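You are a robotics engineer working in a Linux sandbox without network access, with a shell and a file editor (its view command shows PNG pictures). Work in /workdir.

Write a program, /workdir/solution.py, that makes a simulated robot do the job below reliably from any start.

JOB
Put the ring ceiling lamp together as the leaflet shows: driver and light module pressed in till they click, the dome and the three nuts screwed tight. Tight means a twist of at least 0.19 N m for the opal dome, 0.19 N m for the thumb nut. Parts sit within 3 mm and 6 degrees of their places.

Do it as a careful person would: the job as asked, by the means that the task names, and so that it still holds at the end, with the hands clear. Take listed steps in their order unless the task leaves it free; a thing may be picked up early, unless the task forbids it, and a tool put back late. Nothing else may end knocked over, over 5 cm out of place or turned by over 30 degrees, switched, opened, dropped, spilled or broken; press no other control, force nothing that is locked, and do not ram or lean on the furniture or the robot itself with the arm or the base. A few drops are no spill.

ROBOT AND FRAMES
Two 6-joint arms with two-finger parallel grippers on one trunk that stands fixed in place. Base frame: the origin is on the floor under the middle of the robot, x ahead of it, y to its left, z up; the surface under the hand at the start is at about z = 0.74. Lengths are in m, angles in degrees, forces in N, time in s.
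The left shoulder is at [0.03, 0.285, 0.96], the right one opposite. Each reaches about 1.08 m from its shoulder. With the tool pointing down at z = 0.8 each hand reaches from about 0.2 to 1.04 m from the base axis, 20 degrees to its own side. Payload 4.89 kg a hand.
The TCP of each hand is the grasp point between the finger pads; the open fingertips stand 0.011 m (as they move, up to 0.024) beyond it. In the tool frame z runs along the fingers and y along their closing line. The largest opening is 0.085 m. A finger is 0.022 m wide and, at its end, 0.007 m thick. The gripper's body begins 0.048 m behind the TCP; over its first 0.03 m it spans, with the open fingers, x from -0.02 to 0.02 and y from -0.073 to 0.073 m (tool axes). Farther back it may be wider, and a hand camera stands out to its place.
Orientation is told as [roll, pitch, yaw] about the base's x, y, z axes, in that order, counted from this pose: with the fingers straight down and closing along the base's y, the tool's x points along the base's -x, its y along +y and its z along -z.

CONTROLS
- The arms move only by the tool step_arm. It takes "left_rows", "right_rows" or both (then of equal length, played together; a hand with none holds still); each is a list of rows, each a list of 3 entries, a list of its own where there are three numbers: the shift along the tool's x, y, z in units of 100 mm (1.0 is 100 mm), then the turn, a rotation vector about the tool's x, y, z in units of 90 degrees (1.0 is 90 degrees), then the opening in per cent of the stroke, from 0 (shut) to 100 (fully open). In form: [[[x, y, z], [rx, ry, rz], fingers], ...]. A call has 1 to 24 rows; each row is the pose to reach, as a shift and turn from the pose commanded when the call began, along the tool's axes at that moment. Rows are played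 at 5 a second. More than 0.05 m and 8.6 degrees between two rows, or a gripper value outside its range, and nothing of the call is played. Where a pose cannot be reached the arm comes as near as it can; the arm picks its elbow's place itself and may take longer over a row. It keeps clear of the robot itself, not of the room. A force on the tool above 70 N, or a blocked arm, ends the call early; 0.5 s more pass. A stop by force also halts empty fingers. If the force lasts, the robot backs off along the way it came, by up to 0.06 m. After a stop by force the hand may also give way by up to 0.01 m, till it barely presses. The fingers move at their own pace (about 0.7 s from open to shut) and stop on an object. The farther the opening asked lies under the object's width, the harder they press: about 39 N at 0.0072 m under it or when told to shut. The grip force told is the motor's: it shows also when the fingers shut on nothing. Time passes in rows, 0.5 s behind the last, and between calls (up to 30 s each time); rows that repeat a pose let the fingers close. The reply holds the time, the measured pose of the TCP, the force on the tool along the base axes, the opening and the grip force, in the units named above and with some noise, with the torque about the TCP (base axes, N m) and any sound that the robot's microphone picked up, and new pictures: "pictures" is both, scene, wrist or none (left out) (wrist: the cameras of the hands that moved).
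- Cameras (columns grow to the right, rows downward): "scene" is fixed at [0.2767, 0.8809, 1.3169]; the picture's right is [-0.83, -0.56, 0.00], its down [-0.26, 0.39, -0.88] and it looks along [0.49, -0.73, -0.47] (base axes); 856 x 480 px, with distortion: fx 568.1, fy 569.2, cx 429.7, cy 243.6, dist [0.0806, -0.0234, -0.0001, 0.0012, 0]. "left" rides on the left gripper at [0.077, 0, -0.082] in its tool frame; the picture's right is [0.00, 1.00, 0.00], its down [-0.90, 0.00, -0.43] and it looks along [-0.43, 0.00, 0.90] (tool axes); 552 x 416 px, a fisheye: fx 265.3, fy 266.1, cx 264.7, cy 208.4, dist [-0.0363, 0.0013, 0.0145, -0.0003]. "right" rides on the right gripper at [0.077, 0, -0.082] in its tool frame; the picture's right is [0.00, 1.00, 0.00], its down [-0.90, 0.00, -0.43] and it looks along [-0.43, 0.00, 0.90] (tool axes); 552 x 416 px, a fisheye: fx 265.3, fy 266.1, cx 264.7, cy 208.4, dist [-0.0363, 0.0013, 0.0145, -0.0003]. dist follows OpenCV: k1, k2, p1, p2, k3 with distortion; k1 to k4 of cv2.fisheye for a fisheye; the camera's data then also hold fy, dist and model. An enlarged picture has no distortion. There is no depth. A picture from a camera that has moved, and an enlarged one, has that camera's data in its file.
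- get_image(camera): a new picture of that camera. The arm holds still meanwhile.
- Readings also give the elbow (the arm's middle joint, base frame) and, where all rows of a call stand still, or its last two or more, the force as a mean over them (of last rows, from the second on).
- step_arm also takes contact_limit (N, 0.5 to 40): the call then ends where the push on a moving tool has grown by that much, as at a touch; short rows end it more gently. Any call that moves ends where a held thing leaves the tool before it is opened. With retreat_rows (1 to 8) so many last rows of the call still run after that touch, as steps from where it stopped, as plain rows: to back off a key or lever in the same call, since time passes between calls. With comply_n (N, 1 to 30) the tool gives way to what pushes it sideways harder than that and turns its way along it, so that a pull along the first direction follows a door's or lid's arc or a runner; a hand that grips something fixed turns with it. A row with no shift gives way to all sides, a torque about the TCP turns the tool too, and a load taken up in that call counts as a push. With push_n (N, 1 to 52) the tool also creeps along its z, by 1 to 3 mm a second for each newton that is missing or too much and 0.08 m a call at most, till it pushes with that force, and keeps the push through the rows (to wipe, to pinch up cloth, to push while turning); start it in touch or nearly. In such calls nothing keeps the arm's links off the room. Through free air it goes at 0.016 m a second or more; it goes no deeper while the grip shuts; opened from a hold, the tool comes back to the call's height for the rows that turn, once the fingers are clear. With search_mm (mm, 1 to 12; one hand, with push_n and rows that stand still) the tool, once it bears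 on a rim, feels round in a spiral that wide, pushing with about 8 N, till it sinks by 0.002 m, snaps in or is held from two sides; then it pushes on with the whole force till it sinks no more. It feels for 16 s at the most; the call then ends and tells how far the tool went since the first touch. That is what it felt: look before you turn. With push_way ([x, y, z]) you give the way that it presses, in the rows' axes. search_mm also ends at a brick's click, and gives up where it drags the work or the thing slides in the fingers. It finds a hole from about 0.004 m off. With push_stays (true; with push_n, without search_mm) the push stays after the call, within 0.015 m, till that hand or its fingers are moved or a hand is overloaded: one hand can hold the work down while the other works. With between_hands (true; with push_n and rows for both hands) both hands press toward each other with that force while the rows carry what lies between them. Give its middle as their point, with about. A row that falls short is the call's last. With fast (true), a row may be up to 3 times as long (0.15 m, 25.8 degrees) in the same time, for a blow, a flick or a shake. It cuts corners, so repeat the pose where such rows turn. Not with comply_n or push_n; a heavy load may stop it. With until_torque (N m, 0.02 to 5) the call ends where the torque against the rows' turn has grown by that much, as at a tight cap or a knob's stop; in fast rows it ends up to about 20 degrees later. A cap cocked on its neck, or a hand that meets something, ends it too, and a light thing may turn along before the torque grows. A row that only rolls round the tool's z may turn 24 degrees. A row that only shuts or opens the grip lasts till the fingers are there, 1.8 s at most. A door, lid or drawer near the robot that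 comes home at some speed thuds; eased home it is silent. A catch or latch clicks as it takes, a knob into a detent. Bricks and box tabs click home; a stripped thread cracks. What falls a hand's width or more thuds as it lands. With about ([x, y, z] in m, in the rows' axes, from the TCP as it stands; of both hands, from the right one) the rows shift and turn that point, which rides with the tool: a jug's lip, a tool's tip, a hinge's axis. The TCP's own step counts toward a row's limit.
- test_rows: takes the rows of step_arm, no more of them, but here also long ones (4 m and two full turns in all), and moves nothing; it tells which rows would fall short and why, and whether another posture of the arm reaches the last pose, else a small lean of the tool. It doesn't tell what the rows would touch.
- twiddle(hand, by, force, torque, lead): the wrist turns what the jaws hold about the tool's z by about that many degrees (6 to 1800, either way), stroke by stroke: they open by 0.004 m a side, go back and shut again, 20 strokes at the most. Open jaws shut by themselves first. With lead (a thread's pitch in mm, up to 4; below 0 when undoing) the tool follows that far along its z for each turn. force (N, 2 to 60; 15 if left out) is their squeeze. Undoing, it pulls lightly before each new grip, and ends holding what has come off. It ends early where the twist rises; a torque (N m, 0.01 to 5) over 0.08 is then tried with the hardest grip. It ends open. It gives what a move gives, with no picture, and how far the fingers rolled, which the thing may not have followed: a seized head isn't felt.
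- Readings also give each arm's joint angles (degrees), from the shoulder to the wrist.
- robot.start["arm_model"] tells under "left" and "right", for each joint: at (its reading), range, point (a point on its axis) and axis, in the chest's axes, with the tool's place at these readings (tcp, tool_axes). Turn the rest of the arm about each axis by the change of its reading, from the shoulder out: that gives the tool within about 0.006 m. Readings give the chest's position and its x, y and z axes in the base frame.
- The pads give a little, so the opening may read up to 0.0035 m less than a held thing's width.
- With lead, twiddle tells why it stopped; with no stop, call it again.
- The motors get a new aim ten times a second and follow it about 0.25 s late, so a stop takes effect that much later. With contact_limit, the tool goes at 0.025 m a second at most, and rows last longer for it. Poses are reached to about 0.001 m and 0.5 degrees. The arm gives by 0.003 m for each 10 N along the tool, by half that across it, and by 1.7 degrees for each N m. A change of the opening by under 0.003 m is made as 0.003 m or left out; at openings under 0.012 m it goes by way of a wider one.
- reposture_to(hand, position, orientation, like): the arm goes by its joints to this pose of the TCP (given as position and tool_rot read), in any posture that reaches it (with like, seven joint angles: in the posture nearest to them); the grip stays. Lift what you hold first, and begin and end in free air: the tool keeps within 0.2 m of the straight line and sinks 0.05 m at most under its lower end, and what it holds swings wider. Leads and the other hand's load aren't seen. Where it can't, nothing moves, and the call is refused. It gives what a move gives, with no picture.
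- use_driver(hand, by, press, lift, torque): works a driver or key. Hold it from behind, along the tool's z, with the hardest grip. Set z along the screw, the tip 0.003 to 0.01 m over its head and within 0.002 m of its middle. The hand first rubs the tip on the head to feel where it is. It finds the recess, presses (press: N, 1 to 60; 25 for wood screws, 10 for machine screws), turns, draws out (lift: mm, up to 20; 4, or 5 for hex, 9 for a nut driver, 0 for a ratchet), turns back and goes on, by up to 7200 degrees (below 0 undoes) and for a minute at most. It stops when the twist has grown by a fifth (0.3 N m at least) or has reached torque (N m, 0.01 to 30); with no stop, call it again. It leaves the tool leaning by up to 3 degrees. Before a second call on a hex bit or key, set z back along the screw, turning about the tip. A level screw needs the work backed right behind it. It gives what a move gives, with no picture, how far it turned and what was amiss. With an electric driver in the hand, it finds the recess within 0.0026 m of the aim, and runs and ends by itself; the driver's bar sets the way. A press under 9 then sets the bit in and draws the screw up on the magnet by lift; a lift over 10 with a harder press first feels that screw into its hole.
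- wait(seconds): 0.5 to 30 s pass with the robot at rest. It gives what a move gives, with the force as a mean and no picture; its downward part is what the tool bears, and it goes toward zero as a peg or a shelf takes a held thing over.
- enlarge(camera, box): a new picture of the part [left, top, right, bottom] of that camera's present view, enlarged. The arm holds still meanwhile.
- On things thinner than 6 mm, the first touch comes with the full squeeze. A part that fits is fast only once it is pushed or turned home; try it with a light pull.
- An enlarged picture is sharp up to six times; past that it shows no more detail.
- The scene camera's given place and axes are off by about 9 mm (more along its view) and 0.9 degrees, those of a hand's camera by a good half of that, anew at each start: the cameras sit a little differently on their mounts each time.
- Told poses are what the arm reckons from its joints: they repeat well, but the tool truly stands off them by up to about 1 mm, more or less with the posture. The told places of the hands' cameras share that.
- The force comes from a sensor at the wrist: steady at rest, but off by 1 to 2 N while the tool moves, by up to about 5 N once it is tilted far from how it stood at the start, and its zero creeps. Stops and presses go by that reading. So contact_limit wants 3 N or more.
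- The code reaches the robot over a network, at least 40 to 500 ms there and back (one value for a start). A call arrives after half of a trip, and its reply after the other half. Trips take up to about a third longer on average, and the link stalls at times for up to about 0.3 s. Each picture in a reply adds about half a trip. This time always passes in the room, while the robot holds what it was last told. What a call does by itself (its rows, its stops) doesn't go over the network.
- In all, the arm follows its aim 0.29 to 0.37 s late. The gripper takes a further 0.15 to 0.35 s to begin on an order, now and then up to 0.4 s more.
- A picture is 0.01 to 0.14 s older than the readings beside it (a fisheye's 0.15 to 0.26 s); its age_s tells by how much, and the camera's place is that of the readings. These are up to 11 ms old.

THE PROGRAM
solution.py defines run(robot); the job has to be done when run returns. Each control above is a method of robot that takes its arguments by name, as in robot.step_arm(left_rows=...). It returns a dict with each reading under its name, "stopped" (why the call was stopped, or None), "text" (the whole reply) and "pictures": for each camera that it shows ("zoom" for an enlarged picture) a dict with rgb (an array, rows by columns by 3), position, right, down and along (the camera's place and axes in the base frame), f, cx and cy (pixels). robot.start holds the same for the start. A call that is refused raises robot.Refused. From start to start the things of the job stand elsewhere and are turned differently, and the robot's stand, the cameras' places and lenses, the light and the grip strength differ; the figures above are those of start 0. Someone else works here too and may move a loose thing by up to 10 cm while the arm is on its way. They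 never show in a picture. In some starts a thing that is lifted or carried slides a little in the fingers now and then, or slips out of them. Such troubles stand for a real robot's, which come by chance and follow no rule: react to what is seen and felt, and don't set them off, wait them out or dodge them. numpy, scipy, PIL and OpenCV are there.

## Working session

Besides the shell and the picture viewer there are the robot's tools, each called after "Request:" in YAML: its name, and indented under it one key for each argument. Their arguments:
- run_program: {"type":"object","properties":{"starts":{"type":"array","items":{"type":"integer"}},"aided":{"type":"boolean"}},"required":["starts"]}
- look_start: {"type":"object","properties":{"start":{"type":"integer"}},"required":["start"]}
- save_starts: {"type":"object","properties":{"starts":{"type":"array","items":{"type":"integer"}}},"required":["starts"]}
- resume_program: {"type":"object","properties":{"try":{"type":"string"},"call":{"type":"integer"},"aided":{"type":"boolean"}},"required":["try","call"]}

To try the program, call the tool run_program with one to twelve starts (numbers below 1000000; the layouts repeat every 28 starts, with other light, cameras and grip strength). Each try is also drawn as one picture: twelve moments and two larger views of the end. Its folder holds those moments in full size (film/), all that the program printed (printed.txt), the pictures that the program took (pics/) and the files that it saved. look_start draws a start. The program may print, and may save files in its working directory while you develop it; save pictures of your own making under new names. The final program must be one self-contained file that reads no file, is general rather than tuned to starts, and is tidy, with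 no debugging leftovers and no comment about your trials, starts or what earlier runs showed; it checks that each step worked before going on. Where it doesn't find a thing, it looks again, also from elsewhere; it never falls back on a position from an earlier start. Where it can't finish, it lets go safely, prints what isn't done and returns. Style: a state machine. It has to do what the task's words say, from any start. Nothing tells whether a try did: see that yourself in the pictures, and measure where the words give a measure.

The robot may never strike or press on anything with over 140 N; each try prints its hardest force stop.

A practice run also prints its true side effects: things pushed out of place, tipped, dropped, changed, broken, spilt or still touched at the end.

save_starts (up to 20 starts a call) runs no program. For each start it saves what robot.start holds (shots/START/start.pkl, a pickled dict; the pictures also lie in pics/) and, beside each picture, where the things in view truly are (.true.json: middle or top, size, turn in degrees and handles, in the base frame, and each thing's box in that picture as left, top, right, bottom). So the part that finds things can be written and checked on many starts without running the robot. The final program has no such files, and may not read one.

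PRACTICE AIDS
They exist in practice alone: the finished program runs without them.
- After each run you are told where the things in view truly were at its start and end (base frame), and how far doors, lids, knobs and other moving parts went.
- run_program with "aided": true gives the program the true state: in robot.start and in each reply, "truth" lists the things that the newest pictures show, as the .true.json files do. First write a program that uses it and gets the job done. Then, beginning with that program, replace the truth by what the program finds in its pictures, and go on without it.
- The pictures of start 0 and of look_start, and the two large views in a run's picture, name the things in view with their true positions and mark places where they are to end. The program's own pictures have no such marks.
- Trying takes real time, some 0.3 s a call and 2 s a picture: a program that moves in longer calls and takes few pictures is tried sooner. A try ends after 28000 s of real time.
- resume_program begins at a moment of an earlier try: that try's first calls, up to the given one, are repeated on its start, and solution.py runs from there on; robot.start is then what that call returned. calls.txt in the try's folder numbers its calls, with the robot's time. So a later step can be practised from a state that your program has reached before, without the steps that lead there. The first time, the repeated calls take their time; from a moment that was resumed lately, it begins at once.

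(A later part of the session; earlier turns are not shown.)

```bash
cd /workdir; cat src/a_head.py src/e_hand.py src/f_bench.py
```

```text
"""Assemble the ring ceiling lamp as its leaflet shows.

The left hand builds the lamp; the right hand brings parts that lie beyond the left one's reach.
Every part is found with the hand cameras, by laying a model of its edges over the picture.
Lengths are in metres and angles in degrees, unless a name says otherwise.
"""
import collections
import copy
import enum
import itertools

import cv2
import numpy as np
from scipy import ndimage
from scipy.spatial.transform import Rotation

UP = np.array([0.0, 0.0, 1.0])
DOWN = np.diag([-1.0, 1.0, -1.0])               # the tool's axes with the fingers straight down
CAMERA_AT = np.array([0.077, 0.0, -0.082])      # a hand's camera in its tool frame
CAMERA_AXES = Rotation.from_euler("y", -25.5, degrees=True).as_matrix() @ np.array(
    [[0.0, -1.0, 0.0], [1.0, 0.0, 0.0], [0.0, 0.0, 1.0]])


# ---------------------------------------------------------------------------------------------
# Poses
# ---------------------------------------------------------------------------------------------

def turn(vector):
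    """The rotation matrix of a rotation vector in degrees."""
    return Rotation.from_rotvec(np.array(vector, float), degrees=True).as_matrix()


def turn_of(matrix):
    return Rotation.from_matrix(matrix).as_rotvec(degrees=True)


def spin(angle):
    return turn([0.0, 0.0, angle])


def heading(angle):
    return np.array([np.cos(np.radians(angle)), np.sin(np.radians(angle)), 0.0])


def bearing(vector):
    return float(np.degrees(np.arctan2(vector[1], vector[0])))


def wrap(angle, period=360.0):
    return (angle + period / 2) % period - period / 2


def unit(vectors):
    return vectors / (np.linalg.norm(vectors, axis=-1, keepdims=True) + 1e-12)


def apart(a, b):
    """The level distance between two points."""
    return float(np.hypot(a[0] - b[0], a[1] - b[1]))


def lean_of(axis):
    """The smallest rotation vector that takes the vertical to this axis."""
    across = np.cross(UP, axis)
    return unit(across) * np.degrees(np.arctan2(np.linalg.norm(across), axis[2]))


def lattice(reach, step, axes=np.eye(3)[:2]):
    """Shifts that cover a square spanned by two axes."""
    line_up = np.arange(-reach, reach + step / 2, step)
    return np.array(list(itertools.product(line_up, line_up))) @ axes


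class Pose:
    """A place and a turn; `a @ b` chains two of them."""

    def __init__(self, p=(0.0, 0.0, 0.0), R=None):
        self.p = np.array(p, float)
        self.R = np.eye(3) if R is None else R

    def __matmul__(self, other):
        return Pose(self.R @ other.p + self.p, self.R @ other.R)

    def inverse(self):
        return Pose(-self.p @ self.R, self.R.T)

    def out(self, points):
        return np.asarray(points) @ self.R.T + self.p

    def into(self, points):
        return (np.asarray(points) - self.p) @ self.R

    def shifted(self, by):
        return Pose(self.p + by, self.R)

    def turned(self, vector, about=None):
        """The pose turned by a rotation vector about a point, its own origin if left out."""
        about = self.p if about is None else about
        return Pose(about + turn(vector) @ (self.p - about), turn(vector) @ self.R)

    def at_height(self, z):
        return Pose([self.p[0], self.p[1], z], self.R)

    @property
    def tilt(self):
        return float(np.linalg.norm(lean_of(self.R[:, 2])))

    @property
    def yaw(self):
        return bearing((turn(-lean_of(self.R[:, 2])) @ self.R)[:, 0])


# ---------------------------------------------------------------------------------------------
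# A hand
# ---------------------------------------------------------------------------------------------

STROKE = 0.085      # the fingers' largest opening
ROLL = 162.0        # how far the wrist may roll either way


def tool_pose(p, yaw, lean=(0.0, 0.0, 0.0)):
    """The tool's pose with the fingers down, turned by `yaw` and then leant by a rotation vector."""
    return Pose(p, turn(lean) @ spin(yaw) @ DOWN)


def gripper_points(opening):
    """Points on the gripper's skin in the tool frame, and how much room to spare each one needs."""
    points, spare = [], []
    for index, (low, high) in enumerate(gripper_boxes(opening)):
        box = np.array(list(itertools.product(*(np.linspace(a, b, int((b - a) / 0.012) + 2)
                                                for a, b in zip(low, high)))))
        skin = box[np.any((box == low) | (box == high), 1)]
        points.append(skin)
        spare.append(np.full(len(skin), 0.006 * (index >= 12)))
    return np.vstack(points), np.concatenate(spare)


class Stopped(Exception):
    """A move through free air ended early."""


class Hand:
    """One arm with its gripper and camera."""

    def __init__(self, robot, name):
        self.robot, self.name = robot, name
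        self.side = 1 if name == "left" else -1
        self.shoulder = np.add(robot.start["chest position"], robot.start["arm_model"][name]["point"][0])
        self.mount = Pose(CAMERA_AT, CAMERA_AXES)
        self.calibrated = False
        self.parked = False
        self.reply = robot.start
        self.aim = self.pose
        self.asked = STROKE
        self.resting = True

    def reading(self, what):
        return np.array(self.reply[self.name + "_" + what])

    @property
    def pose(self):
        angles = Rotation.from_euler("xyz", self.reading("tool_rot"), degrees=True)
        return Pose(self.reading("position"), angles.as_matrix() @ DOWN)

    @property
    def opening(self):
        return float(self.reading("opening"))

    def posture(self, pose):
        """The arm's bearing at this pose of the tool, and its joints from the hand to the forearm's end."""
        last = pose.p - 0.242 * pose.R[:, 2] - self.shoulder
        out = bearing(last) + self.side * np.degrees(np.arcsin(0.127 / max(np.hypot(*last[:2]), 0.13)))
        middle = last - 0.1 * unit(np.cross(pose.R[:, 2], heading(out + 90)))
        return out, np.array([last, middle, (middle @ heading(out)) * heading(out) + middle[2] * UP])

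    def stretch(self, pose):
        """The distance from the shoulder to the forearm's end."""
        return float(np.linalg.norm(self.posture(pose)[1][2]))

    def roll(self, pose):
        """How far the wrist is rolled from its middle at this pose."""
        last, middle, _ = self.posture(pose)[1]
        return bearing((middle - last) @ pose.R)

    def yaw(self, pose):
        """The tool's yaw at this pose, counted on past a half turn where the wrist's roll takes it there."""
        about = self.posture(pose)[0] + self.roll(pose)
        return about + wrap(Pose(R=pose.R @ DOWN).yaw - about)

    def reaches(self, pose, stretch=0.806):
        return 0.3 < self.stretch(pose) < stretch and abs(self.roll(pose)) < ROLL

    def effort(self, pose):
        """A measure of how far the wrist has to roll for this pose and how far the arm has to stretch."""
        return abs(self.roll(pose) - self.roll(self.pose)) / 180 + 3 * self.stretch(pose)

    def body(self, pose, skin):
        """Points of the gripper and the wrist at this pose, and the room that each one needs."""
        joints = self.posture(pose)[1]
        joints = np.vstack([joints, np.outer([0.9, 0.8, 0.7], joints[2])]) + self.shoulder
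        return np.vstack([pose.out(skin[0]), joints]), np.r_[skin[1], np.full(len(joints), 0.065)]

    def facing(self, point, lean, aside=0.0):
        """The tool at this point with its camera on the robot's side, or turned `aside`, and leaning outward."""
        out = bearing(point - self.shoulder)
        return tool_pose(point, out + aside, -lean * heading(out + 90))

    def viewpoint(self, point, height, aside=0.0, least_lean=0, ahead=0.015):
        """A pose within reach from which the camera looks down on the point, the TCP this high above it."""
        for lean in range(least_lean, 61, 5):
            pose = self.facing(point, lean, aside)
            pose = pose.shifted(-pose.R @ [ahead, 0.0, height / np.cos(np.radians(lean))])
            pose = pose.at_height(point[2] + height)
            if self.reaches(pose, 0.8):
                break
        return pose

    def path(self, start, end, step, turn_step=8.0):
        """Poses from one to the other, with the wrist rolled the way round that its joint allows."""
        leans = [lean_of(-pose.R[:, 2]) for pose in (start, end)]
        yaws = [self.yaw(pose) for pose in (start, end)]
        angle = np.hypot(yaws[1] - yaws[0], np.linalg.norm(leans[1] - leans[0]))
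        count = int(np.ceil(max(np.linalg.norm(end.p - start.p) / step, angle / turn_step, 1)))
        return [tool_pose(*(a + (b - a) * t for a, b in ((start.p, end.p), yaws, leans)))
                for t in np.arange(1, count + 1) / count]

    def play(self, poses, **options):
        """Moves through the poses; tells whether all of them were played."""
        self.resting = self.parked = False
        for first in range(0, len(poses), 20):
            chunk = poses[first:first + 20]
            rows = [[(10 * self.aim.into(pose.p)).tolist(), (turn_of(self.aim.R.T @ pose.R) / 90).tolist(),
                     100 * self.asked / STROKE] for pose in chunk]
            self.reply = self.robot.step_arm(**{self.name + "_rows": rows}, **options)
            self.aim = chunk[-1].at_height(self.pose.p[2]) if "push_n" in options else chunk[-1]
            if self.reply["stopped"]:
                self.aim = self.pose
                return False
        return True

    def go(self, *targets, step=0.04, **options):
        """Moves along straight lines, easing in and out."""
        poses, start = [], self.aim
        for target in targets:
            poses += self.path(start, target, step)
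            start = target
        if np.linalg.norm(poses[0].p - self.aim.p) > 0.012:
            poses = self.path(self.aim, poses[0], step / 2, 90.0) + poses[1:]
            before = poses[-2] if len(poses) > 1 else self.aim
            poses = poses[:-1] + self.path(before, poses[-1], step / 3, 90.0)
        done = self.play(poses, **options)
        if done and self.strays(0.0012, 0.7) and np.linalg.norm(self.reading("force")) < 8:
            self.rest()
            if self.strays(0.0012, 0.7):
                self.aim = self.pose
        return done

    def move(self, *targets, step=0.04):
        if not self.go(*targets, step=step):
            raise Stopped

    def strays(self, distance, angle, target=None):
        target = target or self.aim
        return (np.linalg.norm(self.pose.p - target.p) > distance
                or np.linalg.norm(turn_of(target.R @ self.pose.R.T)) > angle)

    def corrected(self, target):
        """The aim that takes the tool from where it truly stands to the target."""
        return Pose(self.aim.p + target.p - self.pose.p, target.R @ self.pose.R.T @ self.aim.R)

    def settle(self, target):
        """Brings the tool as near to the target as the joints' friction lets it come."""
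        for _ in range(3):
            if apart(self.pose.p, target.p) < 0.0003 and not self.strays(0.001, 0.4, target):
                break
            self.play(self.path(self.aim, self.corrected(target), 0.01))

    def fingers(self, opening):
        self.asked = float(np.clip(opening, 0.0, STROKE))
        self.play([self.aim] * 2)

    def holds(self, width):
        return self.asked == 0 and -0.0045 < self.opening - width < 0.004

    def rest(self):
        self.reply = self.robot.wait(seconds=0.5)
        self.resting = True

    def view(self, points=None):
        """A picture from the hand's camera: the whole of it, or enlarged around the points."""
        if not self.resting:
            self.rest()
        if points is None:
            picture = self.robot.get_image(camera=self.name)["pictures"][self.name]
        else:
            whole = View(self.robot.start["pictures"][self.name], MIDDLE, STROKE, self.mount)
            whole.camera = self.pose @ self.mount
            pixels = whole.project(points)
            low, high = np.clip([pixels.min(0), pixels.max(0)], 0, whole.size - 1)
            half = min(max(np.max(high - low) / 2, 45), 170)
            middle = np.clip((low + high) / 2, half, whole.size - 1 - half)
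            box = np.round(np.r_[middle - half, middle + half]).astype(int).tolist()
            picture = self.robot.enlarge(camera=self.name, box=box)["pictures"]["zoom"]
        return View(picture, self.pose.p, self.opening, self.mount)



# ---------------------------------------------------------------------------------------------
# What is known of the table, and where a hand has room on it
# ---------------------------------------------------------------------------------------------

TRAVEL = 0.17       # the TCP's height above the table on its way, with what it holds clear of the studs
FAR_STUD = 0.885    # how far from the left shoulder a stud may stand


class Grasp:
    """How a hand takes a thing. From a `final` grasp the thing can go straight into the lamp."""

    def __init__(self, hand, pose, width, final):
        self.hand, self.pose, self.width, self.final = hand, pose, width, final
        self.opening = min(width + 0.018, STROKE)


class Bench:
    """The table's height, the cells known to be its top, the lamp and the loose things."""

    def __init__(self, shoulder, lamp=None):
        self.shoulder, self.lamp = shoulder, lamp
        self.table = 0.74
        self.top = np.zeros(GRID.shape[:2], bool)
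        self.beyond = np.zeros(GRID.shape[:2])
        self.things = []
        self.goal = None            # where the lamp is to go so that a hand can get at a thing

    def standing(self, pose):
        """The pose set upright on the table."""
        return Pose(pose.p, spin(pose.yaw)).at_height(self.table)

    def others(self, thing=None, sure=False):
        return [other for other in self.things + [self.lamp]
                if other not in (None, thing) and (other.sure or not sure)]

    def note(self, view, shapes):
        """Takes in a whole picture: which things are gone and which are new."""
        chart = Chart(view, self.table)
        self.things = [thing for thing in self.things if not chart.lacks(thing)]
        for new in chart.things(shapes, self.others(sure=True)):
            same = [thing for thing in self.things if new.is_at(thing)]
            if all(not thing.sure and thing.quality < new.quality for thing in same):
                new.failed_looks = max([thing.failed_looks for thing in same], default=0)
                self.things = [thing for thing in self.things if thing not in same] + [new]
        self.top |= chart.open
        top = self.top.copy()
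        for thing in self.others():
            if thing.quality > -0.2:
                top |= hull_mask(thing.pose.out(thing.shape.bounds(0.004)))
        top = ndimage.binary_fill_holes(ndimage.binary_closing(top, iterations=6))
        self.beyond = CELL * (ndimage.distance_transform_edt(~top) - ndimage.distance_transform_edt(top))

    def off_top(self, points):
        """How far the points lie outside the table's free top; less than nothing inside it."""
        return ndimage.map_coordinates(self.beyond, cells_of(points).T[::-1], order=0, mode="nearest")

    def likely(self, quality=-0.3):
        """The things that are worth a close look."""
        return [thing for thing in self.things if thing.failed_looks < 2 and thing.quality > quality
                and self.off_top(thing.pose.p[None])[0] < 0.02]

    def candidates(self, shape, quality=-0.3):
        """The things that may be of this shape, the likeliest first."""
        return sorted((thing for thing in self.likely(quality) if thing.may_be(shape)),
                      key=lambda thing: thing.failed_looks - thing.sure - thing.quality - 0.4 * (thing.shape is shape))

    def gaps(self, points, without, within=0.09):
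        """How far each point is from the nearest thing; all that is not the table's top counts as a steep bank."""
        gaps = 0.5 * (points[:, 2] - self.table) - 0.87 * self.off_top(points)
        for thing in self.others(without):
            local = thing.pose.into(points)
            near = np.hypot(local[:, 0], local[:, 1]) < thing.shape.radius + within
            near &= local[:, 2] < thing.shape.height + 0.09
            for centre, inner, outer, _, high in thing.shape.tubes if near.any() else ():
                off = np.hypot(local[near, 0] - centre[0], local[near, 1] - centre[1])
                gap = np.maximum(np.maximum(off - outer, inner - off), local[near, 2] - high)
                gaps[near] = np.minimum(gaps[near], gap - 0.004 * (not thing.sure))
        return gaps

    def clearance(self, hand, pose, skin, without):
        """The least room that the hand has at this pose; less than none where it is out of reach."""
        if not (hand.reaches(pose) and hand.reaches(pose.at_height(self.table + TRAVEL))):
            return -np.inf
        points, spare = hand.body(pose, skin)
        if np.min(points[:, 2] - spare) < self.table + 0.001:
            return -np.inf
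        return float(np.min(self.gaps(points, without) - spare))

    def grasp(self, hand, thing, pose, final, lean, least):
        """The roomiest grasp of the thing at this pose with the tool leaning so far, if there is one."""
        shape, skins, best, least_cost = thing.shape, {}, None, np.inf
        for place, yaw, tilt, width in shape.grips(final, lean):
            tool = tool_pose(pose.out(place), pose.yaw + yaw, tilt * heading(pose.yaw + yaw + 90))
            grasp = Grasp(hand, tool.shifted(-tool.R[:, 2] * (fingertip(width) - PAD)), width, final)
            if width not in skins:
                skins[width] = gripper_points(grasp.opening)
            room = self.clearance(hand, grasp.pose, skins[width], thing)
            cost = abs(hand.roll(grasp.pose)) / 180 - min(room, 0.016) / 0.008 + 3 * hand.stretch(grasp.pose)
            if room > least and cost < least_cost:
                best, least_cost = grasp, cost
        return best

    def plan(self, hands, thing, final, margins=(0.004, 0.001)):
        """A final grasp if one is asked for and can be had, else the most upright one of either hand."""
        tries = [(hands[0], True, 0)] * final + [(hand, False, lean) for lean in range(0, 51, 5) for hand in hands]
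        for least, (hand, last, lean) in itertools.product(margins, tries):
            grasp = self.grasp(hand, thing, thing.pose, last, lean, least)
            if grasp:
                return grasp
        return None

    def with_lamp(self, shape, shift=MIDDLE):
        """A bench that bears nothing but the lamp, grown to this shape and shifted."""
        bench = copy.copy(self)
        bench.things, bench.lamp = [], Thing(shape, self.lamp.pose.shifted(shift), 1.0, True)
        return bench

    def lamp_shift(self):
        """How the lamp has to be shifted: to its goal, or just so that all its studs are within reach."""
        if self.goal is not None:
            return self.goal - self.lamp.pose.p
        shifts = lattice(0.12, 0.005)
        spare = 0.005 * np.any(np.abs(shifts) > 0.001, 1)
        studs = self.lamp.pose.out(STUDS) + shifts[:, None] - self.shoulder
        faults = np.maximum(np.hypot(studs[..., 0], studs[..., 1]).max(1) + spare - FAR_STUD, 0)
        return np.round(shifts[np.argmin(20 * faults + np.linalg.norm(shifts, axis=1))], 4)

    def in_path(self, thing, shift):
        """Whether the lamp would run into the thing with this shift."""
        offs = [apart(thing.pose.p, self.lamp.pose.p + shift * t) for t in (0.0, 0.5, 1.0)]
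        return min(offs) < min(offs[0], self.lamp.shape.radius + thing.shape.radius + 0.015)

    def uncover(self, hands, thing):
        """Gives the lamp the nearest goal where it lets a hand get at the thing; tells whether there is one."""
        lamp = self.lamp
        for shift in sorted(lattice(0.15, 0.03), key=np.linalg.norm)[1:]:
            goal = lamp.pose.p + shift
            if (apart(goal, self.shoulder) + STUD_CIRCLE < FAR_STUD and not self.in_path(thing, shift)
                    and self.off_top(goal[None])[0] < -lamp.shape.radius
                    and self.with_lamp(lamp.shape, shift).plan(hands, thing, False, [0.01])):
                self.goal = goal
                return True
        return False

    def in_the_way(self, left, steps):
        """The things in the lamp's path, and those that the ring of the last step would make hard to take."""
        shift, grown = self.lamp_shift(), self.with_lamp(Lamp(steps))
        found = [thing for thing in self.likely() if self.in_path(thing, shift)]
        if isinstance(steps[-1].shape, Ring):
            found += [thing for thing in self.likely() if thing.shape.colour == BRASS
                      and not grown.grasp(left, thing, thing.pose, True, 0, 0.006)]
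        return found

    def lying_on(self, plate):
        return [thing for thing in self.likely() if thing is not plate and apart(thing.pose.p, plate.pose.p)
                < plate.shape.radius + thing.shape.radius + 0.01 * (not thing.sure)]

    def raised(self, hand, tool):
        """The tool's pose, raised as far as it takes to keep the gripper off the table."""
        points, spare = gripper_points(hand.opening)
        return tool.shifted(max(self.table + 0.002 - np.min(tool.out(points)[:, 2] - spare), 0.0) * UP)

    def free_place(self, thing, hand, left, held):
        """Where to stand the held thing: a free place from which the left hand can take it well."""
        shape, now = thing.shape, hand.pose @ held
        places = GRID[::8, ::8].reshape(-1, 3) + self.table * UP
        reach = 0.91 if isinstance(shape, Ring) else 0.85 if shape is shape.part else 0.7
        places = places[np.linalg.norm((places - self.shoulder)[:, :2], axis=1) < reach]
        room = self.gaps(places + 0.003 * UP, thing, 0.2) - shape.radius
        for middle in (self.lamp.pose.p, self.lamp.pose.p + self.lamp_shift()):
            room = np.minimum(room, np.linalg.norm(places - middle, axis=1) - shape.radius - 0.15)
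        places, room = places[room > 0.02], room[room > 0.02]
        costs = np.linalg.norm((places - now.p)[:, :2], axis=1) + 5 * np.maximum(0.05 - room, 0)
        skin = gripper_points(min(hand.opening + 0.016, STROKE))
        benches = [self] + [self.with_lamp(Lamp(STEPS))] * (shape.colour == BRASS)
        for place in places[np.argsort(costs)]:
            poses = [Pose(place, spin(now.yaw + angle)) for angle in range(0, 360, 30)]
            for pose in sorted(poses, key=lambda pose: hand.effort(pose @ held.inverse()))[:4]:
                if (self.clearance(hand, self.raised(hand, pose @ held.inverse()), skin, thing) > 0.006
                        and all(bench.grasp(left, thing, pose, True, 0, 0.012) for bench in benches)):
                    return pose
        return None
```

```bash
cd /workdir; cat src/b_shapes.py; cat dev/trace.py dev/x5.py
```

```text
# ---------------------------------------------------------------------------------------------
# The parts' shapes. Each has its origin in the middle of its foot.
# ---------------------------------------------------------------------------------------------

GREY, BRASS, ANY = 0, 1, 2      # what changes at an edge: brightness, yellowness or either
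NEAR, FAR, ALL = 1, -1, 0       # the half of a circle that makes an edge, seen from the camera

STUD_CIRCLE, STUD_RADIUS, STUD_TOP = 0.0662, 0.003, 0.112
STUD_ANGLES = (90.0, 210.0, 330.0)
STUDS = [STUD_CIRCLE * heading(angle) for angle in STUD_ANGLES]
WINDOWS = range(30, 360, 60)    # the hand's yaws at which its knuckles pass between the studs
MIDDLE = np.zeros(3)
PAD = 0.004                     # how far behind the fingertips a grip's place lies


def edge_rows(points, tangents, outward, channel, sign, keyed):
    """Edge points as rows: point, tangent, outward direction, channel, sign, keyed.

    The sign tells whether the channel rises (1) or falls (-1) outward, or either (0).
    Keyed edges are those that tell how the part is turned about its axis.
    """
    count = len(points)
    return np.c_[points, np.broadcast_to(tangents, (count, 3)), np.broadcast_to(outward, (count, 3)),
                 np.tile([channel, sign, keyed], (count, 1))]


def circle(eye, centre, radius, z, count, half, channel, sign):
    angles = (np.arange(count) + 0.5) * 2 * np.pi / count
    outward = np.c_[np.cos(angles), np.sin(angles), np.zeros(count)]
    points = centre + radius * outward + z * UP
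    rows = edge_rows(points, np.cross(UP, outward), outward, channel, sign, centre.any())
    return rows if half == ALL else rows[half * np.sum(unit(eye - points) * outward, 1) > 0.03]


def flanks(eye, centre, radius, low, high, count, channel, sign):
    """The two sides of an upright cylinder."""
    spread = np.degrees(np.arccos(min(radius / max(apart(eye, centre), 1e-6), 1.0)))
    rows = []
    for side in (1, -1):
        outward = heading(bearing(eye - centre) + side * spread)
        points = centre + radius * outward + np.linspace(low, high, count)[:, None] * UP
        rows.append(edge_rows(points, UP, outward, channel, sign, centre.any()))
    return np.vstack(rows)[:2 * count * (apart(eye, centre) > 0.2 * (eye[2] - high) + radius)]


def line(start, end, outward, count, channel, sign):
    return edge_rows(np.linspace(start, end, count), unit(np.subtract(end, start)), outward, channel, sign, True)


def outline(eye, cloud, count, channel, sign):
    """The outline of the convex body that a cloud of points spans."""
    middle = cloud.mean(0)
    seen = (cloud - eye) @ turn(lean_of(unit(middle - eye)))
    flat = (seen[:, :2] / seen[:, 2:]).astype(np.float32)
    order = cv2.convexHull(flat, returnPoints=False)[:, 0]
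    order = np.r_[order, order[0]]
    run = np.r_[0, np.cumsum(np.linalg.norm(np.diff(flat[order], axis=0), axis=1))]
    stops = (np.arange(count) + 0.5) * run[-1] / count
    k = np.searchsorted(run, stops) - 1
    chords = cloud[order[k + 1]] - cloud[order[k]]
    points = cloud[order[k]] + chords * ((stops - run[k]) / (run[k + 1] - run[k]))[:, None]
    return edge_rows(points, unit(chords), unit(points - middle), channel, sign, False)


def lathe(profile, sides=48):
    angles = np.arange(sides) * 2 * np.pi / sides
    return np.vstack([np.c_[r * np.cos(angles), r * np.sin(angles), np.full(sides, z)] for r, z in profile])


class Shape:
    """What the eye and the hand need to know of a part.

    tubes: upright tubes that enclose it; blinds: those that can hide its own edges;
    width: where it is gripped; tips: how high above its foot the fingertips go then;
    slack: how much wider the fingers open to let go of it in the lamp;
    period: the least turn about its axis after which it looks the same, 0 if it is round;
    face: the height at which most of it shows from above; topple: how far its axis leans when it lies on its side;
    marks: half the size of a patch that bears a label or a hole on the top (1) or the underside (-1) alone;
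    proof: the share of its edges that has to be found to be sure of it;
    frame: the part's own pose in this shape's frame.
    """
    name, radius, height, width, tips, period = "", 0.0, 0.0, 0.0, 0.0, 0.0
    colour, face, slack, topple, marks, blinds, frame = GREY, 0.012, 0.011, 90.0, None, (), Pose()

    @property
    def part(self):
        """The same part standing upright."""
        return self

    @property
    def wheel(self):
        """Whether it is one of the large round parts."""
        return self.radius > 0.05

    @property
    def proof(self):
        return 0.55 if self.wheel else 0.7 if self.colour == BRASS else 0.8

    @property
    def tubes(self):
        return [(MIDDLE, -1.0, self.radius, 0.0, self.height)]

    def pinches(self, final):
        """The place, the hand's yaw and the width of each way to take it. Only `final` ones fit into the lamp."""
        return [(MIDDLE, yaw, self.width) for yaw in range(0, 360, 15)]

    def grips(self, final, lean):
        """The same with the tool leaning either way about its closing line: pads' place, yaw, tilt and width."""
        tips = self.tips if final else min(self.tips, 0.008) + 0.01 * np.sin(np.radians(lean))
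        return [(place + (tips + PAD * np.cos(np.radians(lean))) * UP, yaw, tilt, width)
                for place, yaw, width in self.pinches(final) for tilt in {lean, -lean}]

    def bounds(self, margin):
        return lathe([(self.radius + margin, 0.0), (self.radius + margin, self.height)], 12)


class Canopy(Shape):
    name, radius, height, period = "canopy", 0.0852, STUD_TOP, 360.0
    inner, floor, wall, boss, face = 0.0811, 0.005, 0.027, 0.0069, 0.014
    blinds = [(MIDDLE, inner, radius, 0.0, wall)] + [(stud, -1.0, 0.0069, 0.0, 0.0273) for stud in STUDS] + [
        (stud, -1.0, STUD_RADIUS, 0.0, STUD_TOP - 0.002) for stud in STUDS]
    tubes = [(MIDDLE, -1.0, radius, 0.0, 0.012)] + blinds

    def edges(self, eye):
        rows = [circle(eye, MIDDLE, self.radius, self.wall, 70, FAR, GREY, 1),
                circle(eye, MIDDLE, self.radius, 0.0, 70, NEAR, GREY, 1),
                circle(eye, MIDDLE, self.inner, self.wall, 70, NEAR, GREY, -1),
                circle(eye, MIDDLE, self.inner, self.floor, 70, FAR, GREY, -1)]
        for stud in STUDS:
            rows += [flanks(eye, stud, self.boss, 0.008, 0.024, 4, GREY, 1),
                     circle(eye, stud, self.boss, self.floor, 12, NEAR, GREY, 1),
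                     circle(eye, stud, self.boss, 0.0273, 12, FAR, GREY, 1)]
        return np.vstack(rows + [Clip().edges(eye), Studs(0.04).edges(eye)])


class Clip(Shape):
    """The walls on the canopy's floor that take the driver."""
    name, blinds = "clip", Canopy.blinds

    def edges(self, eye):
        rows = []
        for x, (wall, sign) in itertools.product((1, -1), ((0.0, 1), (0.0028, -1))):
            end, side = x * (0.0337 + wall), 0.0166 + wall
            rows.append(line((end, -0.012, 0.0116), (end, 0.012, 0.0116), (x, 0, 0), 5, GREY, sign))
            rows += [line((x * 0.018, y * side, 0.0116), (x * 0.03, y * side, 0.0116), (0, y, 0), 3, GREY, sign)
                     for y in (1, -1)]
        return np.vstack(rows)


class Studs(Shape):
    """The canopy's studs, from the height at which they are bare."""
    name, period = "studs", 120.0
    tip = lathe([(STUD_RADIUS, STUD_TOP - 0.004), (STUD_RADIUS, STUD_TOP - 0.0016), (0.0018, STUD_TOP)], 24)

    def __init__(self, bare, studs=STUDS):
        self.bare, self.studs = bare, studs

    def edges(self, eye):
        rows = []
        for stud in self.studs:
            tip = outline(eye, self.tip + stud, 20, ANY, 0)
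            count = int(6 + 120 * (STUD_TOP - self.bare))
            rows += [flanks(eye, stud, STUD_RADIUS, self.bare + 0.001, STUD_TOP - 0.002, count, ANY, 0),
                     tip[tip[:, 2] > STUD_TOP - 0.0017]]
        rows = np.vstack(rows)
        rows[:, -1] = 1
        return rows


class Driver(Shape):
    name, radius, height, width, tips, period = "driver", 0.036, 0.0202, 0.066, 0.009, 180.0
    marks = (0.026, 0.011, 1)
    cloud = np.vstack([0.002 * lathe([(np.cos(t), np.sin(t)) for t in np.linspace(-1.5, 1.5, 5)], 12) + corner
                       for corner in itertools.product((-0.031, 0.031), (-0.014, 0.014), (0.002, 0.0182))])
    tubes = [(np.array([x, 0.0, 0.0]), -1.0, 0.02, 0.0, 0.0202) for x in (-0.019, 0.0, 0.019)]

    def pinches(self, final):
        return [(MIDDLE, yaw, self.width if yaw % 180 else 0.032) for yaw in range(90, 361, 180 if final else 90)]

    def edges(self, eye):
        rows = outline(eye, self.cloud, 90, ANY, 0)
        rows[:, -1] = 1
        return rows


class Plate(Shape):
    name, radius, height, width, tips, period = "cover plate", 0.0852, 0.0165, 0.0492, 0.0037, 120.0
    thickness, bore, face = 0.0034, 0.0204, 0.002
    blinds = [(MIDDLE, bore, width / 2, thickness, height)]
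    tubes = [(MIDDLE, -1.0, radius, 0.0, thickness)] + blinds

    def pinches(self, final):
        return [(MIDDLE, yaw, self.width) for yaw in WINDOWS] if final else super().pinches(final)

    def edges(self, eye):
        return np.vstack([circle(eye, MIDDLE, self.radius, self.thickness, 80, FAR, GREY, 1),
                          circle(eye, MIDDLE, self.radius, 0.0, 80, NEAR, GREY, 1),
                          circle(eye, MIDDLE, self.width / 2, self.height, 36, ALL, BRASS, -1),
                          circle(eye, MIDDLE, self.bore, self.height, 36, ALL, BRASS, 1)]
                         + [circle(eye, hole, 0.0036, self.thickness, 20, NEAR, GREY, -1) for hole in STUDS]
                         + [circle(eye, hole, 0.0036, 0.0, 14, FAR, GREY, -1) for hole in STUDS])


class Module(Shape):
    name, radius, height, width, tips = "light module", 0.02, 0.0234, 0.04, 0.015
    cloud = lathe([(0.0195, 0.0), (0.02, 0.0005), (0.02, 0.022), (0.019, 0.023)])

    def edges(self, eye):
        rows = [outline(eye, self.cloud, 60, ANY, 0)]
        if eye[2] > self.height:
            rows += [circle(eye, MIDDLE, 0.00905, self.height, 36, ALL, BRASS, -1),
                     circle(eye, MIDDLE, 0.01705, 0.023, 20, ALL, GREY, 0)]
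        return np.vstack(rows)


class Dome(Shape):
    name, radius, height, width, tips, slack = "dome", 0.0292, 0.04, 0.058, 0.016, 0.006
    cloud = lathe([(0.0293, 0.0), (0.0292, 0.026), (0.0286, 0.0276), (0.0267, 0.0302), (0.0237, 0.0333),
                   (0.0197, 0.0362), (0.012, 0.0388), (0.002, 0.04)])

    def edges(self, eye):
        return outline(eye, self.cloud, 90, ANY, 0)


class Ring(Shape):
    height, width, tips, period = 0.0273, 0.011, 0.008, 120.0
    boss, boss_top, foot, face = 0.0077, 0.0218, 0.004, 0.018

    def __init__(self, name, radius):
        self.name, self.radius = name, radius
        self.inner, self.outer = radius - 0.0108, radius - 0.0018
        self.blinds = [(MIDDLE, self.inner, self.outer, self.foot, self.height)] + [
            (stud, 0.0036, self.boss, 0.0, self.boss_top) for stud in STUDS]

    @property
    def tubes(self):
        spokes = [(r * heading(angle), -1.0, 0.004, 0.011, 0.02) for angle in STUD_ANGLES
                  for r in np.arange(0.076, self.inner, 0.007)]
        return [(MIDDLE, self.inner, self.radius, self.foot, self.height)] + self.blinds[1:] + spokes

    def pinches(self, final):
        angles = [stud + 60 + aside for stud in STUD_ANGLES for aside in (-24, 0, 24)]
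        return [((self.radius - 0.0054) * heading(angle), angle + side, self.width)
                for angle in angles for side in (90, -90)]

    def edges(self, eye):
        rows = [circle(eye, MIDDLE, self.outer, self.height, 110, FAR, GREY, 1),
                circle(eye, MIDDLE, self.outer, self.height - 0.0016, 110, NEAR, GREY, 1),
                circle(eye, MIDDLE, self.inner, self.height, 110, NEAR, GREY, -1)]
        for stud in STUDS:
            rows += [flanks(eye, stud, self.boss, 0.003, 0.019, 5, GREY, 1),
                     circle(eye, stud, self.boss, 0.0, 18, NEAR, GREY, 1),
                     circle(eye, stud, self.boss, self.boss_top, 18, FAR, GREY, 1),
                     circle(eye, stud, 0.0036, self.boss_top, 12, ALL, GREY, 1)]
        return np.vstack(rows)


class Sleeve(Shape):
    name, radius, height, width, tips = "sleeve", 0.009, 0.026, 0.018, 0.008
    colour = BRASS
    cloud = lathe([(0.0086, 0.0), (0.00895, 0.0004), (0.00895, 0.0256), (0.0086, 0.026)], 32)

    def edges(self, eye):
        rows = [outline(eye, self.cloud, 60, BRASS, -1)]
        if not 0 < eye[2] < self.height:
            rows.append(circle(eye, MIDDLE, 0.00365, self.height * (eye[2] > 0), 20, ALL, GREY, 1))
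        return np.vstack(rows)


class Nut(Shape):
    name, radius, height, width, tips, period = "nut", 0.0125, 0.018, 0.025, 0.005, 30.0
    colour, topple, marks = BRASS, 84.0, (0.005, 0.005, -1)
    boss = lathe([(0.0085, 0.0), (0.0088, 0.0003), (0.0088, 0.0053)], 32)
    head = lathe([(0.0125, 0.0053), (0.0125, 0.016), (0.008, 0.0174), (0.001, 0.0178)], 12)
    cloud = np.vstack([boss, head])

    def edges(self, eye):
        rows = []
        for cloud, count, other in ((self.head, 72, (MIDDLE, -1.0, 0.0088, 0.0, 0.0053)),
                                    (self.boss, 48, (MIDDLE, -1.0, 0.0123, 0.0053, 0.016))):
            own = outline(eye, cloud, count, BRASS, -1)
            rows.append(own[~behind_tubes(own[:, :3] + 0.03 * unit(own[:, :3] - eye), eye, [other], 0.0003)])
        return np.vstack(rows)


class Tipped(Shape):
    """A small part that has toppled about this shape's y axis: onto its side, or on over onto its head."""
    tips = 0.008
    leans = {0: -38, 180: 52}       # by the hand's yaw; the side with the camera can lean less
    clear = 0.0135                  # the least height of a grip's place at these leans

    def __init__(self, righted):
        self.righted, part = righted, righted.part
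        on_side = righted is part
        axes = turn([0.0, -part.topple if on_side else -180.0, 0.0]) @ spin(90.0 * (part is DRIVER))
        low, high = (part.cloud @ axes.T).min(0), (part.cloud @ axes.T).max(0)
        self.frame = Pose(-(low + high) / 2, axes).at_height(-low[2])
        self.cloud = self.frame.out(part.cloud)
        self.name = part.name + (" on its side" if on_side else " on its head")
        self.colour, self.width = part.colour, part.width
        self.radius, self.height = np.linalg.norm(self.cloud[:, :2], axis=1).max(), high[2] - low[2]
        self.period = (180.0 if part is SLEEVE else 360.0) if on_side else part.period
        self.hinges = np.arange(0.0, 360.0, self.period or 30.0)

    @property
    def part(self):
        return self.righted.part

    def edges(self, eye):
        rows = self.part.edges(self.frame.into(eye))
        return np.c_[self.frame.out(rows[:, :3]), rows[:, 3:6] @ self.frame.R.T, rows[:, 6:9] @ self.frame.R.T,
                     rows[:, 9:]]

    def grips(self, final, lean):
        """From a `final` grip the hand can give the part a quarter turn and set it down again."""
        height = max(self.height / 2, self.clear)
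        place = [min(self.cloud[:, 0].max() - self.clear, 0.0), 0.0, height]
        grips = [(spin(hinge) @ place, hinge + yaw, tilt, self.width) for hinge in self.hinges
                 for yaw in self.leans for tilt in ([self.leans[yaw]] if final else {lean, -lean})]
        by_ends = [(height * UP, yaw, tilt, np.ptp(self.cloud[:, 0])) for yaw in (90, 270) for tilt in {lean, -lean}]
        return grips if final else grips + by_ends

    def turned_up(self, held):
        """The pose in the tool frame of the righted shape, for a final grip with this pose of the tipped one."""
        hinge = 30 * round(bearing(held.R[2]) / 30)
        return held @ Pose(R=spin(hinge)) @ self.frame @ self.righted.frame.inverse()


CANOPY, DRIVER, PLATE, MODULE, DOME, SLEEVE, NUT = Canopy(), Driver(), Plate(), Module(), Dome(), Sleeve(), Nut()
SMALL_RING, LARGE_RING = Ring("small ring", 0.1), Ring("large ring", 0.13)
ON_SIDE = [Tipped(part) for part in (DRIVER, MODULE, DOME, NUT, SLEEVE)]
TIPPED = ON_SIDE + [Tipped(shape) for shape in ON_SIDE if shape.part is not SLEEVE]


# ---------------------------------------------------------------------------------------------
# The leaflet's steps
# ---------------------------------------------------------------------------------------------

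class Step:
    """A part's seat in the canopy's frame, and how it gets there.

    mouth, rest, seat: the heights of its foot where something begins to guide it, where it stops
    by itself and where it is home; yaws: how the hand may stand there, for a part whose own turn
    makes no difference; thread, torque: how far and how hard (N m) it is screwed in.
    """

    def __init__(self, shape, mouth, rest, seat, at=MIDDLE, yaws=(), thread=0.0, torque=0.0):
        self.shape, self.mouth, self.rest, self.yaws = shape, mouth, rest, yaws
        self.thread, self.torque = thread, torque
        self.seat = Pose(at + seat * UP)
        self.clicks = rest > seat and not thread


TIGHT = 0.19        # N m, for the dome and for a nut
STEPS = [Step(DRIVER, 0.0117, 0.0072, 0.0052),
         Step(PLATE, STUD_TOP, 0.0277, 0.0277),
         Step(MODULE, 0.0442, 0.0377, 0.0317, yaws=WINDOWS),
         Step(DOME, 0.0442, 0.038, 0.034, yaws=WINDOWS, thread=540.0, torque=TIGHT + 0.06),
         Step(SMALL_RING, STUD_TOP, 0.0316, 0.0316),
         *[Step(SLEEVE, STUD_TOP, 0.054, 0.054, stud, yaws=(angle, angle + 180))
           for stud, angle in zip(STUDS, STUD_ANGLES)],
         Step(LARGE_RING, STUD_TOP, 0.08, 0.08),
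         *[Step(NUT, STUD_TOP, 0.108, 0.102, stud, range(0, 360, 15), 2160.0, TIGHT + 0.01) for stud in STUDS]]


class Lamp(Shape):
    """The canopy with the parts of these steps on it."""
    name, height, period = "lamp", STUD_TOP, 360.0

    def __init__(self, steps):
        self.parts = [(CANOPY, MIDDLE)] + [(step.shape, step.seat.p) for step in steps]
        self.radius = max(shape.radius for shape, _ in self.parts)
        tops = [at[2] + (shape.boss_top if isinstance(shape, Ring) else shape.height)
                for shape, at in self.parts if shape in (SMALL_RING, SLEEVE, LARGE_RING)]
        capped = [at for shape, at in self.parts if shape is NUT]
        self.studs = Studs(max(tops + [0.035]), [stud for stud in STUDS if all(apart(stud, at) for at in capped)])

    def tubes_of(self, parts):
        return [(centre + at * [1, 1, 0], inner, outer, low + at[2], high + at[2])
                for shape, at in parts for centre, inner, outer, low, high in shape.tubes]

    @property
    def tubes(self):
        return self.tubes_of(self.parts)

    def edges(self, eye):
        rows = []
        for index, (shape, at) in enumerate(self.parts):
            own = shape.edges(eye - at)
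            own = own[~behind_tubes(own[:, :3], eye - at, shape.blinds, -0.0004)]
            own[:, :3] += at
            others = self.tubes_of(self.parts[:index] + self.parts[index + 1:])
            rows.append(own[~behind_tubes(own[:, :3], eye, others, 0.0004)])
        return np.vstack(rows)

# ---- development only: tracing, overlays, checkpoints ----
import pickle,json,os,time,traceback,zlib
_LOG=open('log.txt','w'); _S=dict(n=0,calls=0,clock=0,job=None,state='',views=[])
def log(*a): print(*a,file=_LOG,flush=True)
def P(pose): return '(%s l%s y%.1f)'%(' '.join('%.1f'%x for x in pose.p*1000),','.join('%.1f'%x for x in lean_of(pose.R[:,2]*np.sign(pose.R[2,2]))[:2]),(pose if pose.R[2,2]>0 else Pose(R=pose.R@DOWN)).yaw)
def F(f): return '%s %s sh %.2f n %d'%(f.shape.name,P(f.pose),f.share,f.count)
def draw(view,fits,others=()):
    im=view.rgb[:,:,::-1].astype(np.uint8).copy()
    for f in fits:
        p,n,s,px,ok=view.match(f.shape,f.pose,others,.0008)
        if len(p):
            for u,g in zip(view.project(p),ok&(np.abs(s)<np.maximum(.9*px,.0004))): cv2.circle(im,tuple((u*16).astype(int)),14,(0,255,0) if g else (0,0,255),-1,cv2.LINE_AA,4)
    return im
def _traced(fn,others_at):
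    def g(view,shape,*a,**k):
        _S['depth']=_S.get('depth',0)+1
        try: f=fn(view,shape,*a,**k)
        finally: _S['depth']-=1
        if _S['depth']: _S.setdefault('inner',[]).append(f); return f
        if fn.__name__=='first_sight': log('     first',F(f[1])); _S['inner']=[]; return f
        _S['n']+=1; inner=_S.pop('inner',[])
        others=a[others_at] if others_at is not None and len(a)>others_at else ()
        extra=' held '+P(view.tool.inverse()@f.pose) if fn.__name__=='spot_held' else ' next '+', '.join('%s %.2f'%(x.shape.name,x.share) for x in sorted(inner,key=lambda x:-x.share) if x is not f and x.share>.5) if inner else ''
        log('     f%03d pic%s %s %s%s'%(_S['n'],getattr(view,'call','?'),fn.__name__,F(f),extra))
        cv2.imwrite('f%03d.jpg'%_S['n'],draw(view,[f],others)); return f
    return g
class Spy:
    def __init__(self,robot,start=None,calls=0):
        self._r=robot; _S['calls']=calls; self.Refused=robot.Refused; self.start=start or robot.start
    def __getattr__(self,k):
        fn=getattr(self._r,k)
        def g(**kw):
            _S['calls']+=1
            try: r=fn(**kw)
            except self._r.Refused as e: log('     REFUSED',k,e); raise
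            _S['clock']=r.get('clock',_S['clock'])
            if 'truth' in r: _S['truth']=r['truth']
            if k=='step_arm':
                h='left' if 'left_rows' in kw else 'right'; opts={a:b for a,b in kw.items() if not a.endswith('_rows')}; short=','.join('%s%s'%(a[:3],b) for a,b in opts.items())
                heard=[l for l in r['text'].split('\n') if 'heard' in l]
                if r['stopped'] or heard or 'push_n' in opts or 'until_torque' in opts:
                    log('     c%d %s %s p%s F%s T%s w%.1f g%.0f %s %s'%(_S['calls'],h[0],short,(np.array(r[h+'_position'])*1000).round(1).tolist(),r[h+'_force'],r[h+'_torque'],r[h+'_opening']*1000,r[h+'_gripper_force'],(r['stopped'] or '').split(';')[0].replace('stopped in ','').replace(' (left hand)','').replace('the torque grew by the amount asked','TORQUE')[:150].replace('the commanded pose now lies on the row\'s line, as far along as the tool got','').replace('the force on the tool changed by as much as was asked','CONTACT'),heard or ''))
            return r
        return g
def _install():
    global spot,spot_held,calibrate,identify,first_sight
    identify=_traced(identify,2); first_sight=_traced(first_sight,None)
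    spot=_traced(spot,2); spot_held=_traced(spot_held,None)
    cal=calibrate
    def calibrate(views,shape,pose,mount):
        _S['depth']=1; m,f=cal(views,shape,pose,mount); _S['depth']=0; _S['inner']=[]; d=Pose(CAMERA_AT,CAMERA_AXES).inverse()@m
        log('     cal',(d.p*1000).round(1),turn_of(d.R).round(2),F(f))
        for v in views: _S['n']+=1; cv2.imwrite('f%03d.jpg'%_S['n'],draw(v,[f]))
        return m,f
    view=Hand.view
    def hview(self,points=None):
        v=view(self,points); v.call=_S['calls']
        _S['views'].append(dict(call=v.call,hand=self.name,state=_S['state'],focal=v.focal,centre=v.centre,fisheye=v.fisheye,tool=(v.tool.p,v.tool.R),camera=(v.camera.p,v.camera.R),opening=v.opening,truth=_S.get('truth')))
        return v
    Hand.view=hview
    fl=Job.find_lamp
    def find_lamp(self,view,reach,steps):
        p=fl(self,view,reach,steps); log('     lamp',p and P(p)); return p
    Job.find_lamp=find_lamp
    plan=Bench.plan
    def bplan(self,*a):
        g=plan(self,*a); log('     grasp',g and (g.hand.name,P(g.pose),g.width,g.final,'roll %.0f stretch %.3f'%(g.hand.roll(g.pose),g.hand.stretch(g.pose)))); return g
    Bench.plan=bplan
    enter=Job.enter
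    def jenter(self,state):
        _S['state']=state.name; h=self.hand
        if state in(State.CHOOSE,State.INSPECT,State.ALIGN,State.RECOVER,State.LOOK) or (state is State.TURN and self.turned==0):
            r=self.robot; self.robot=self.left.robot=self.right.robot=None
            try: _S.setdefault('cp',{})[_S['calls']]=zlib.compress(pickle.dumps((state.name,_freeze(self))),1)
            finally: self.robot=self.left.robot=self.right.robot=r
        log('c%d t%.0f cpu%.0f %s %s%s w%.1f'%(_S['calls'],_S['clock'],time.process_time()-_S['cpu'],state.name,STEPS[self.done].shape.name if self.done<len(STEPS) else '',' turned %.0f'%self.turned if self.turned else '',h.opening*1000)+(' [%s %s%s]'%(self.thing.shape.name,P(self.thing.pose),' aside'*self.aside) if state is State.LOOK else ''))
        nxt=enter(self,state); _S.setdefault('trail',[]).append((state.name,self.done))
        if state is State.SURVEY: log('     things',' '.join('%s(%.0f,%.0f q%.1f)'%(t.shape.name,*(t.pose.p[:2]*1000),t.quality) for t in self.bench.things))
        return nxt
    Job.enter=jenter
_SH=dict(CANOPY=CANOPY,DRIVER=DRIVER,PLATE=PLATE,MODULE=MODULE,DOME=DOME,SLEEVE=SLEEVE,NUT=NUT,SMALL_RING=SMALL_RING,LARGE_RING=LARGE_RING,**{t.name:t for t in TIPPED})
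def _freeze(o,memo=None):
    memo={} if memo is None else memo
    if isinstance(o,Lamp): return ('@lamp',len(o.parts)-1)
    if isinstance(o,Shape): return ('@shape',[k for k,v in _SH.items() if v is o][0])
    if isinstance(o,collections.Counter): return ('@visits',{k.name:v for k,v in o.items()})
    if isinstance(o,(Job,Hand,Bench,Thing,Grasp,Pose)):
        if id(o) in memo: return ('@ref',id(o))
        memo[id(o)]=1; return ('@obj',id(o),type(o).__name__,{k:_freeze(v,memo) for k,v in o.__dict__.items() if k not in('reply','robot')})
    if isinstance(o,list): return [_freeze(x,memo) for x in o]
    if isinstance(o,np.ndarray) and o.ndim==2 and o.shape[0]>100 and o.dtype!=bool: return o.astype(np.float16)
    return o
def _thaw(o,memo):
    if isinstance(o,tuple) and o and isinstance(o[0],str) and o[0][0]=='@':
        if o[0]=='@lamp': return Lamp(STEPS[:o[1]])
        if o[0]=='@shape': return _SH[o[1]]
        if o[0]=='@visits': return collections.Counter({State[k]:v for k,v in o[1].items() if k in State.__members__})
        if o[0]=='@ref': return memo[o[1]]
        x=memo[o[1]]=object.__new__(globals()[o[2]]); x.__dict__.update({k:_thaw(v,memo) for k,v in o[3].items()}); return x
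    if isinstance(o,list): return [_thaw(x,memo) for x in o]
    if isinstance(o,np.ndarray) and o.dtype==np.float16: return o.astype(float)
    return o
def run(robot):
    _install(); _S['cpu']=time.process_time()
    try:
        if robot.start['clock']>0:
            folder,call=open('/workdir/resume.txt').read().split(); call=int(call)
            start=dict(pickle.load(open('/workdir/runs/%s/start.pkl'%folder,'rb'))); start.update({k:v for k,v in robot.start.items() if k!='pictures'})
            pickle.dump(start,open('start.pkl','wb'))
            spy=Spy(robot,start,call); name,frozen=pickle.loads(zlib.decompress(pickle.load(open('/workdir/runs/%s/cp.pkl'%folder,'rb'))[call]))
            fresh=Job(spy); job=_thaw(frozen,{})
            for a,b in((job,fresh),(job.left,fresh.left),(job.right,fresh.right),(job.bench,fresh.bench)):
                for k,v in b.__dict__.items(): a.__dict__.setdefault(k,v)
            if 'hook' in globals(): name=hook(job,name) or name
            job.run(State[name])
        else:
            pickle.dump(dict(robot.start),open('start.pkl','wb'))
            job=Job(Spy(robot))
            if 'hook' in globals(): hook(job,'SURVEY')
            job.run()
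        c=collections.Counter(s for s,_ in _S.get('trail',()))
        print('done %d t%.0f cpu%.0f'%(job.done,_S['clock'],time.process_time()-_S['cpu']),' '.join('%s%d'%(k[:6].lower(),v) for k,v in c.items() if k in('SURVEY','PICK','SET_DOWN','LOWER','RECOVER','DRAW_LAMP','PRESS','LOOK')))
    except Exception:
        log(traceback.format_exc()); print(traceback.format_exc()[-600:])
    finally:
        pickle.dump(_S.get('cp'),open('cp.pkl','wb')); pickle.dump(_S['views'],open('views.pkl','wb'))

def hook(job,name):
    pick=Job.pick; n=collections.Counter(); odd=int(job.robot.start['left_position'][2]*1e4)%2
    def pick2(self):
        part=self.thing.shape.part
        if part not in (DRIVER,MODULE,DOME,SLEEVE): return pick(self)
        if n[part]==1 and self.thing.shape in ON_SIDE and part is not SLEEVE and odd:
            n[part]+=1; self.thing.pose=self.thing.pose.turned(180*UP); log('X flipped')
        s=pick(self)
        if n[part]==0 and s is State.ALIGN:
            n[part]+=1; hand=self.hand
            hand.move(hand.aim.shifted(.02*UP))
            mid=(hand.pose@self.held).out([0,0,part.height/2])
            cands=[hand.aim.turned(a*hand.aim.R[:,k],mid) for a in (60,-60,48,-48) for k in ((0,) if part is DRIVER and False else (1,))]
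            skin=gripper_points(STROKE)
            ok=[p for p in cands if self.bench.clearance(hand,p,skin,None)>.005]
            if not ok: log('X no tilt'); n[part]=0; return s
            hand.move(ok[0]); hand.fingers(STROKE); hand.rest(); hand.fingers(0.0); log('X dropped',part.name)
            return State.RECOVER
        return s
    Job.pick=pick2
    ins=Job.inspect
    def inspect(self):
        s=ins(self)
        if self.done==6: return State.FINISH
        return s
    Job.inspect=inspect
```

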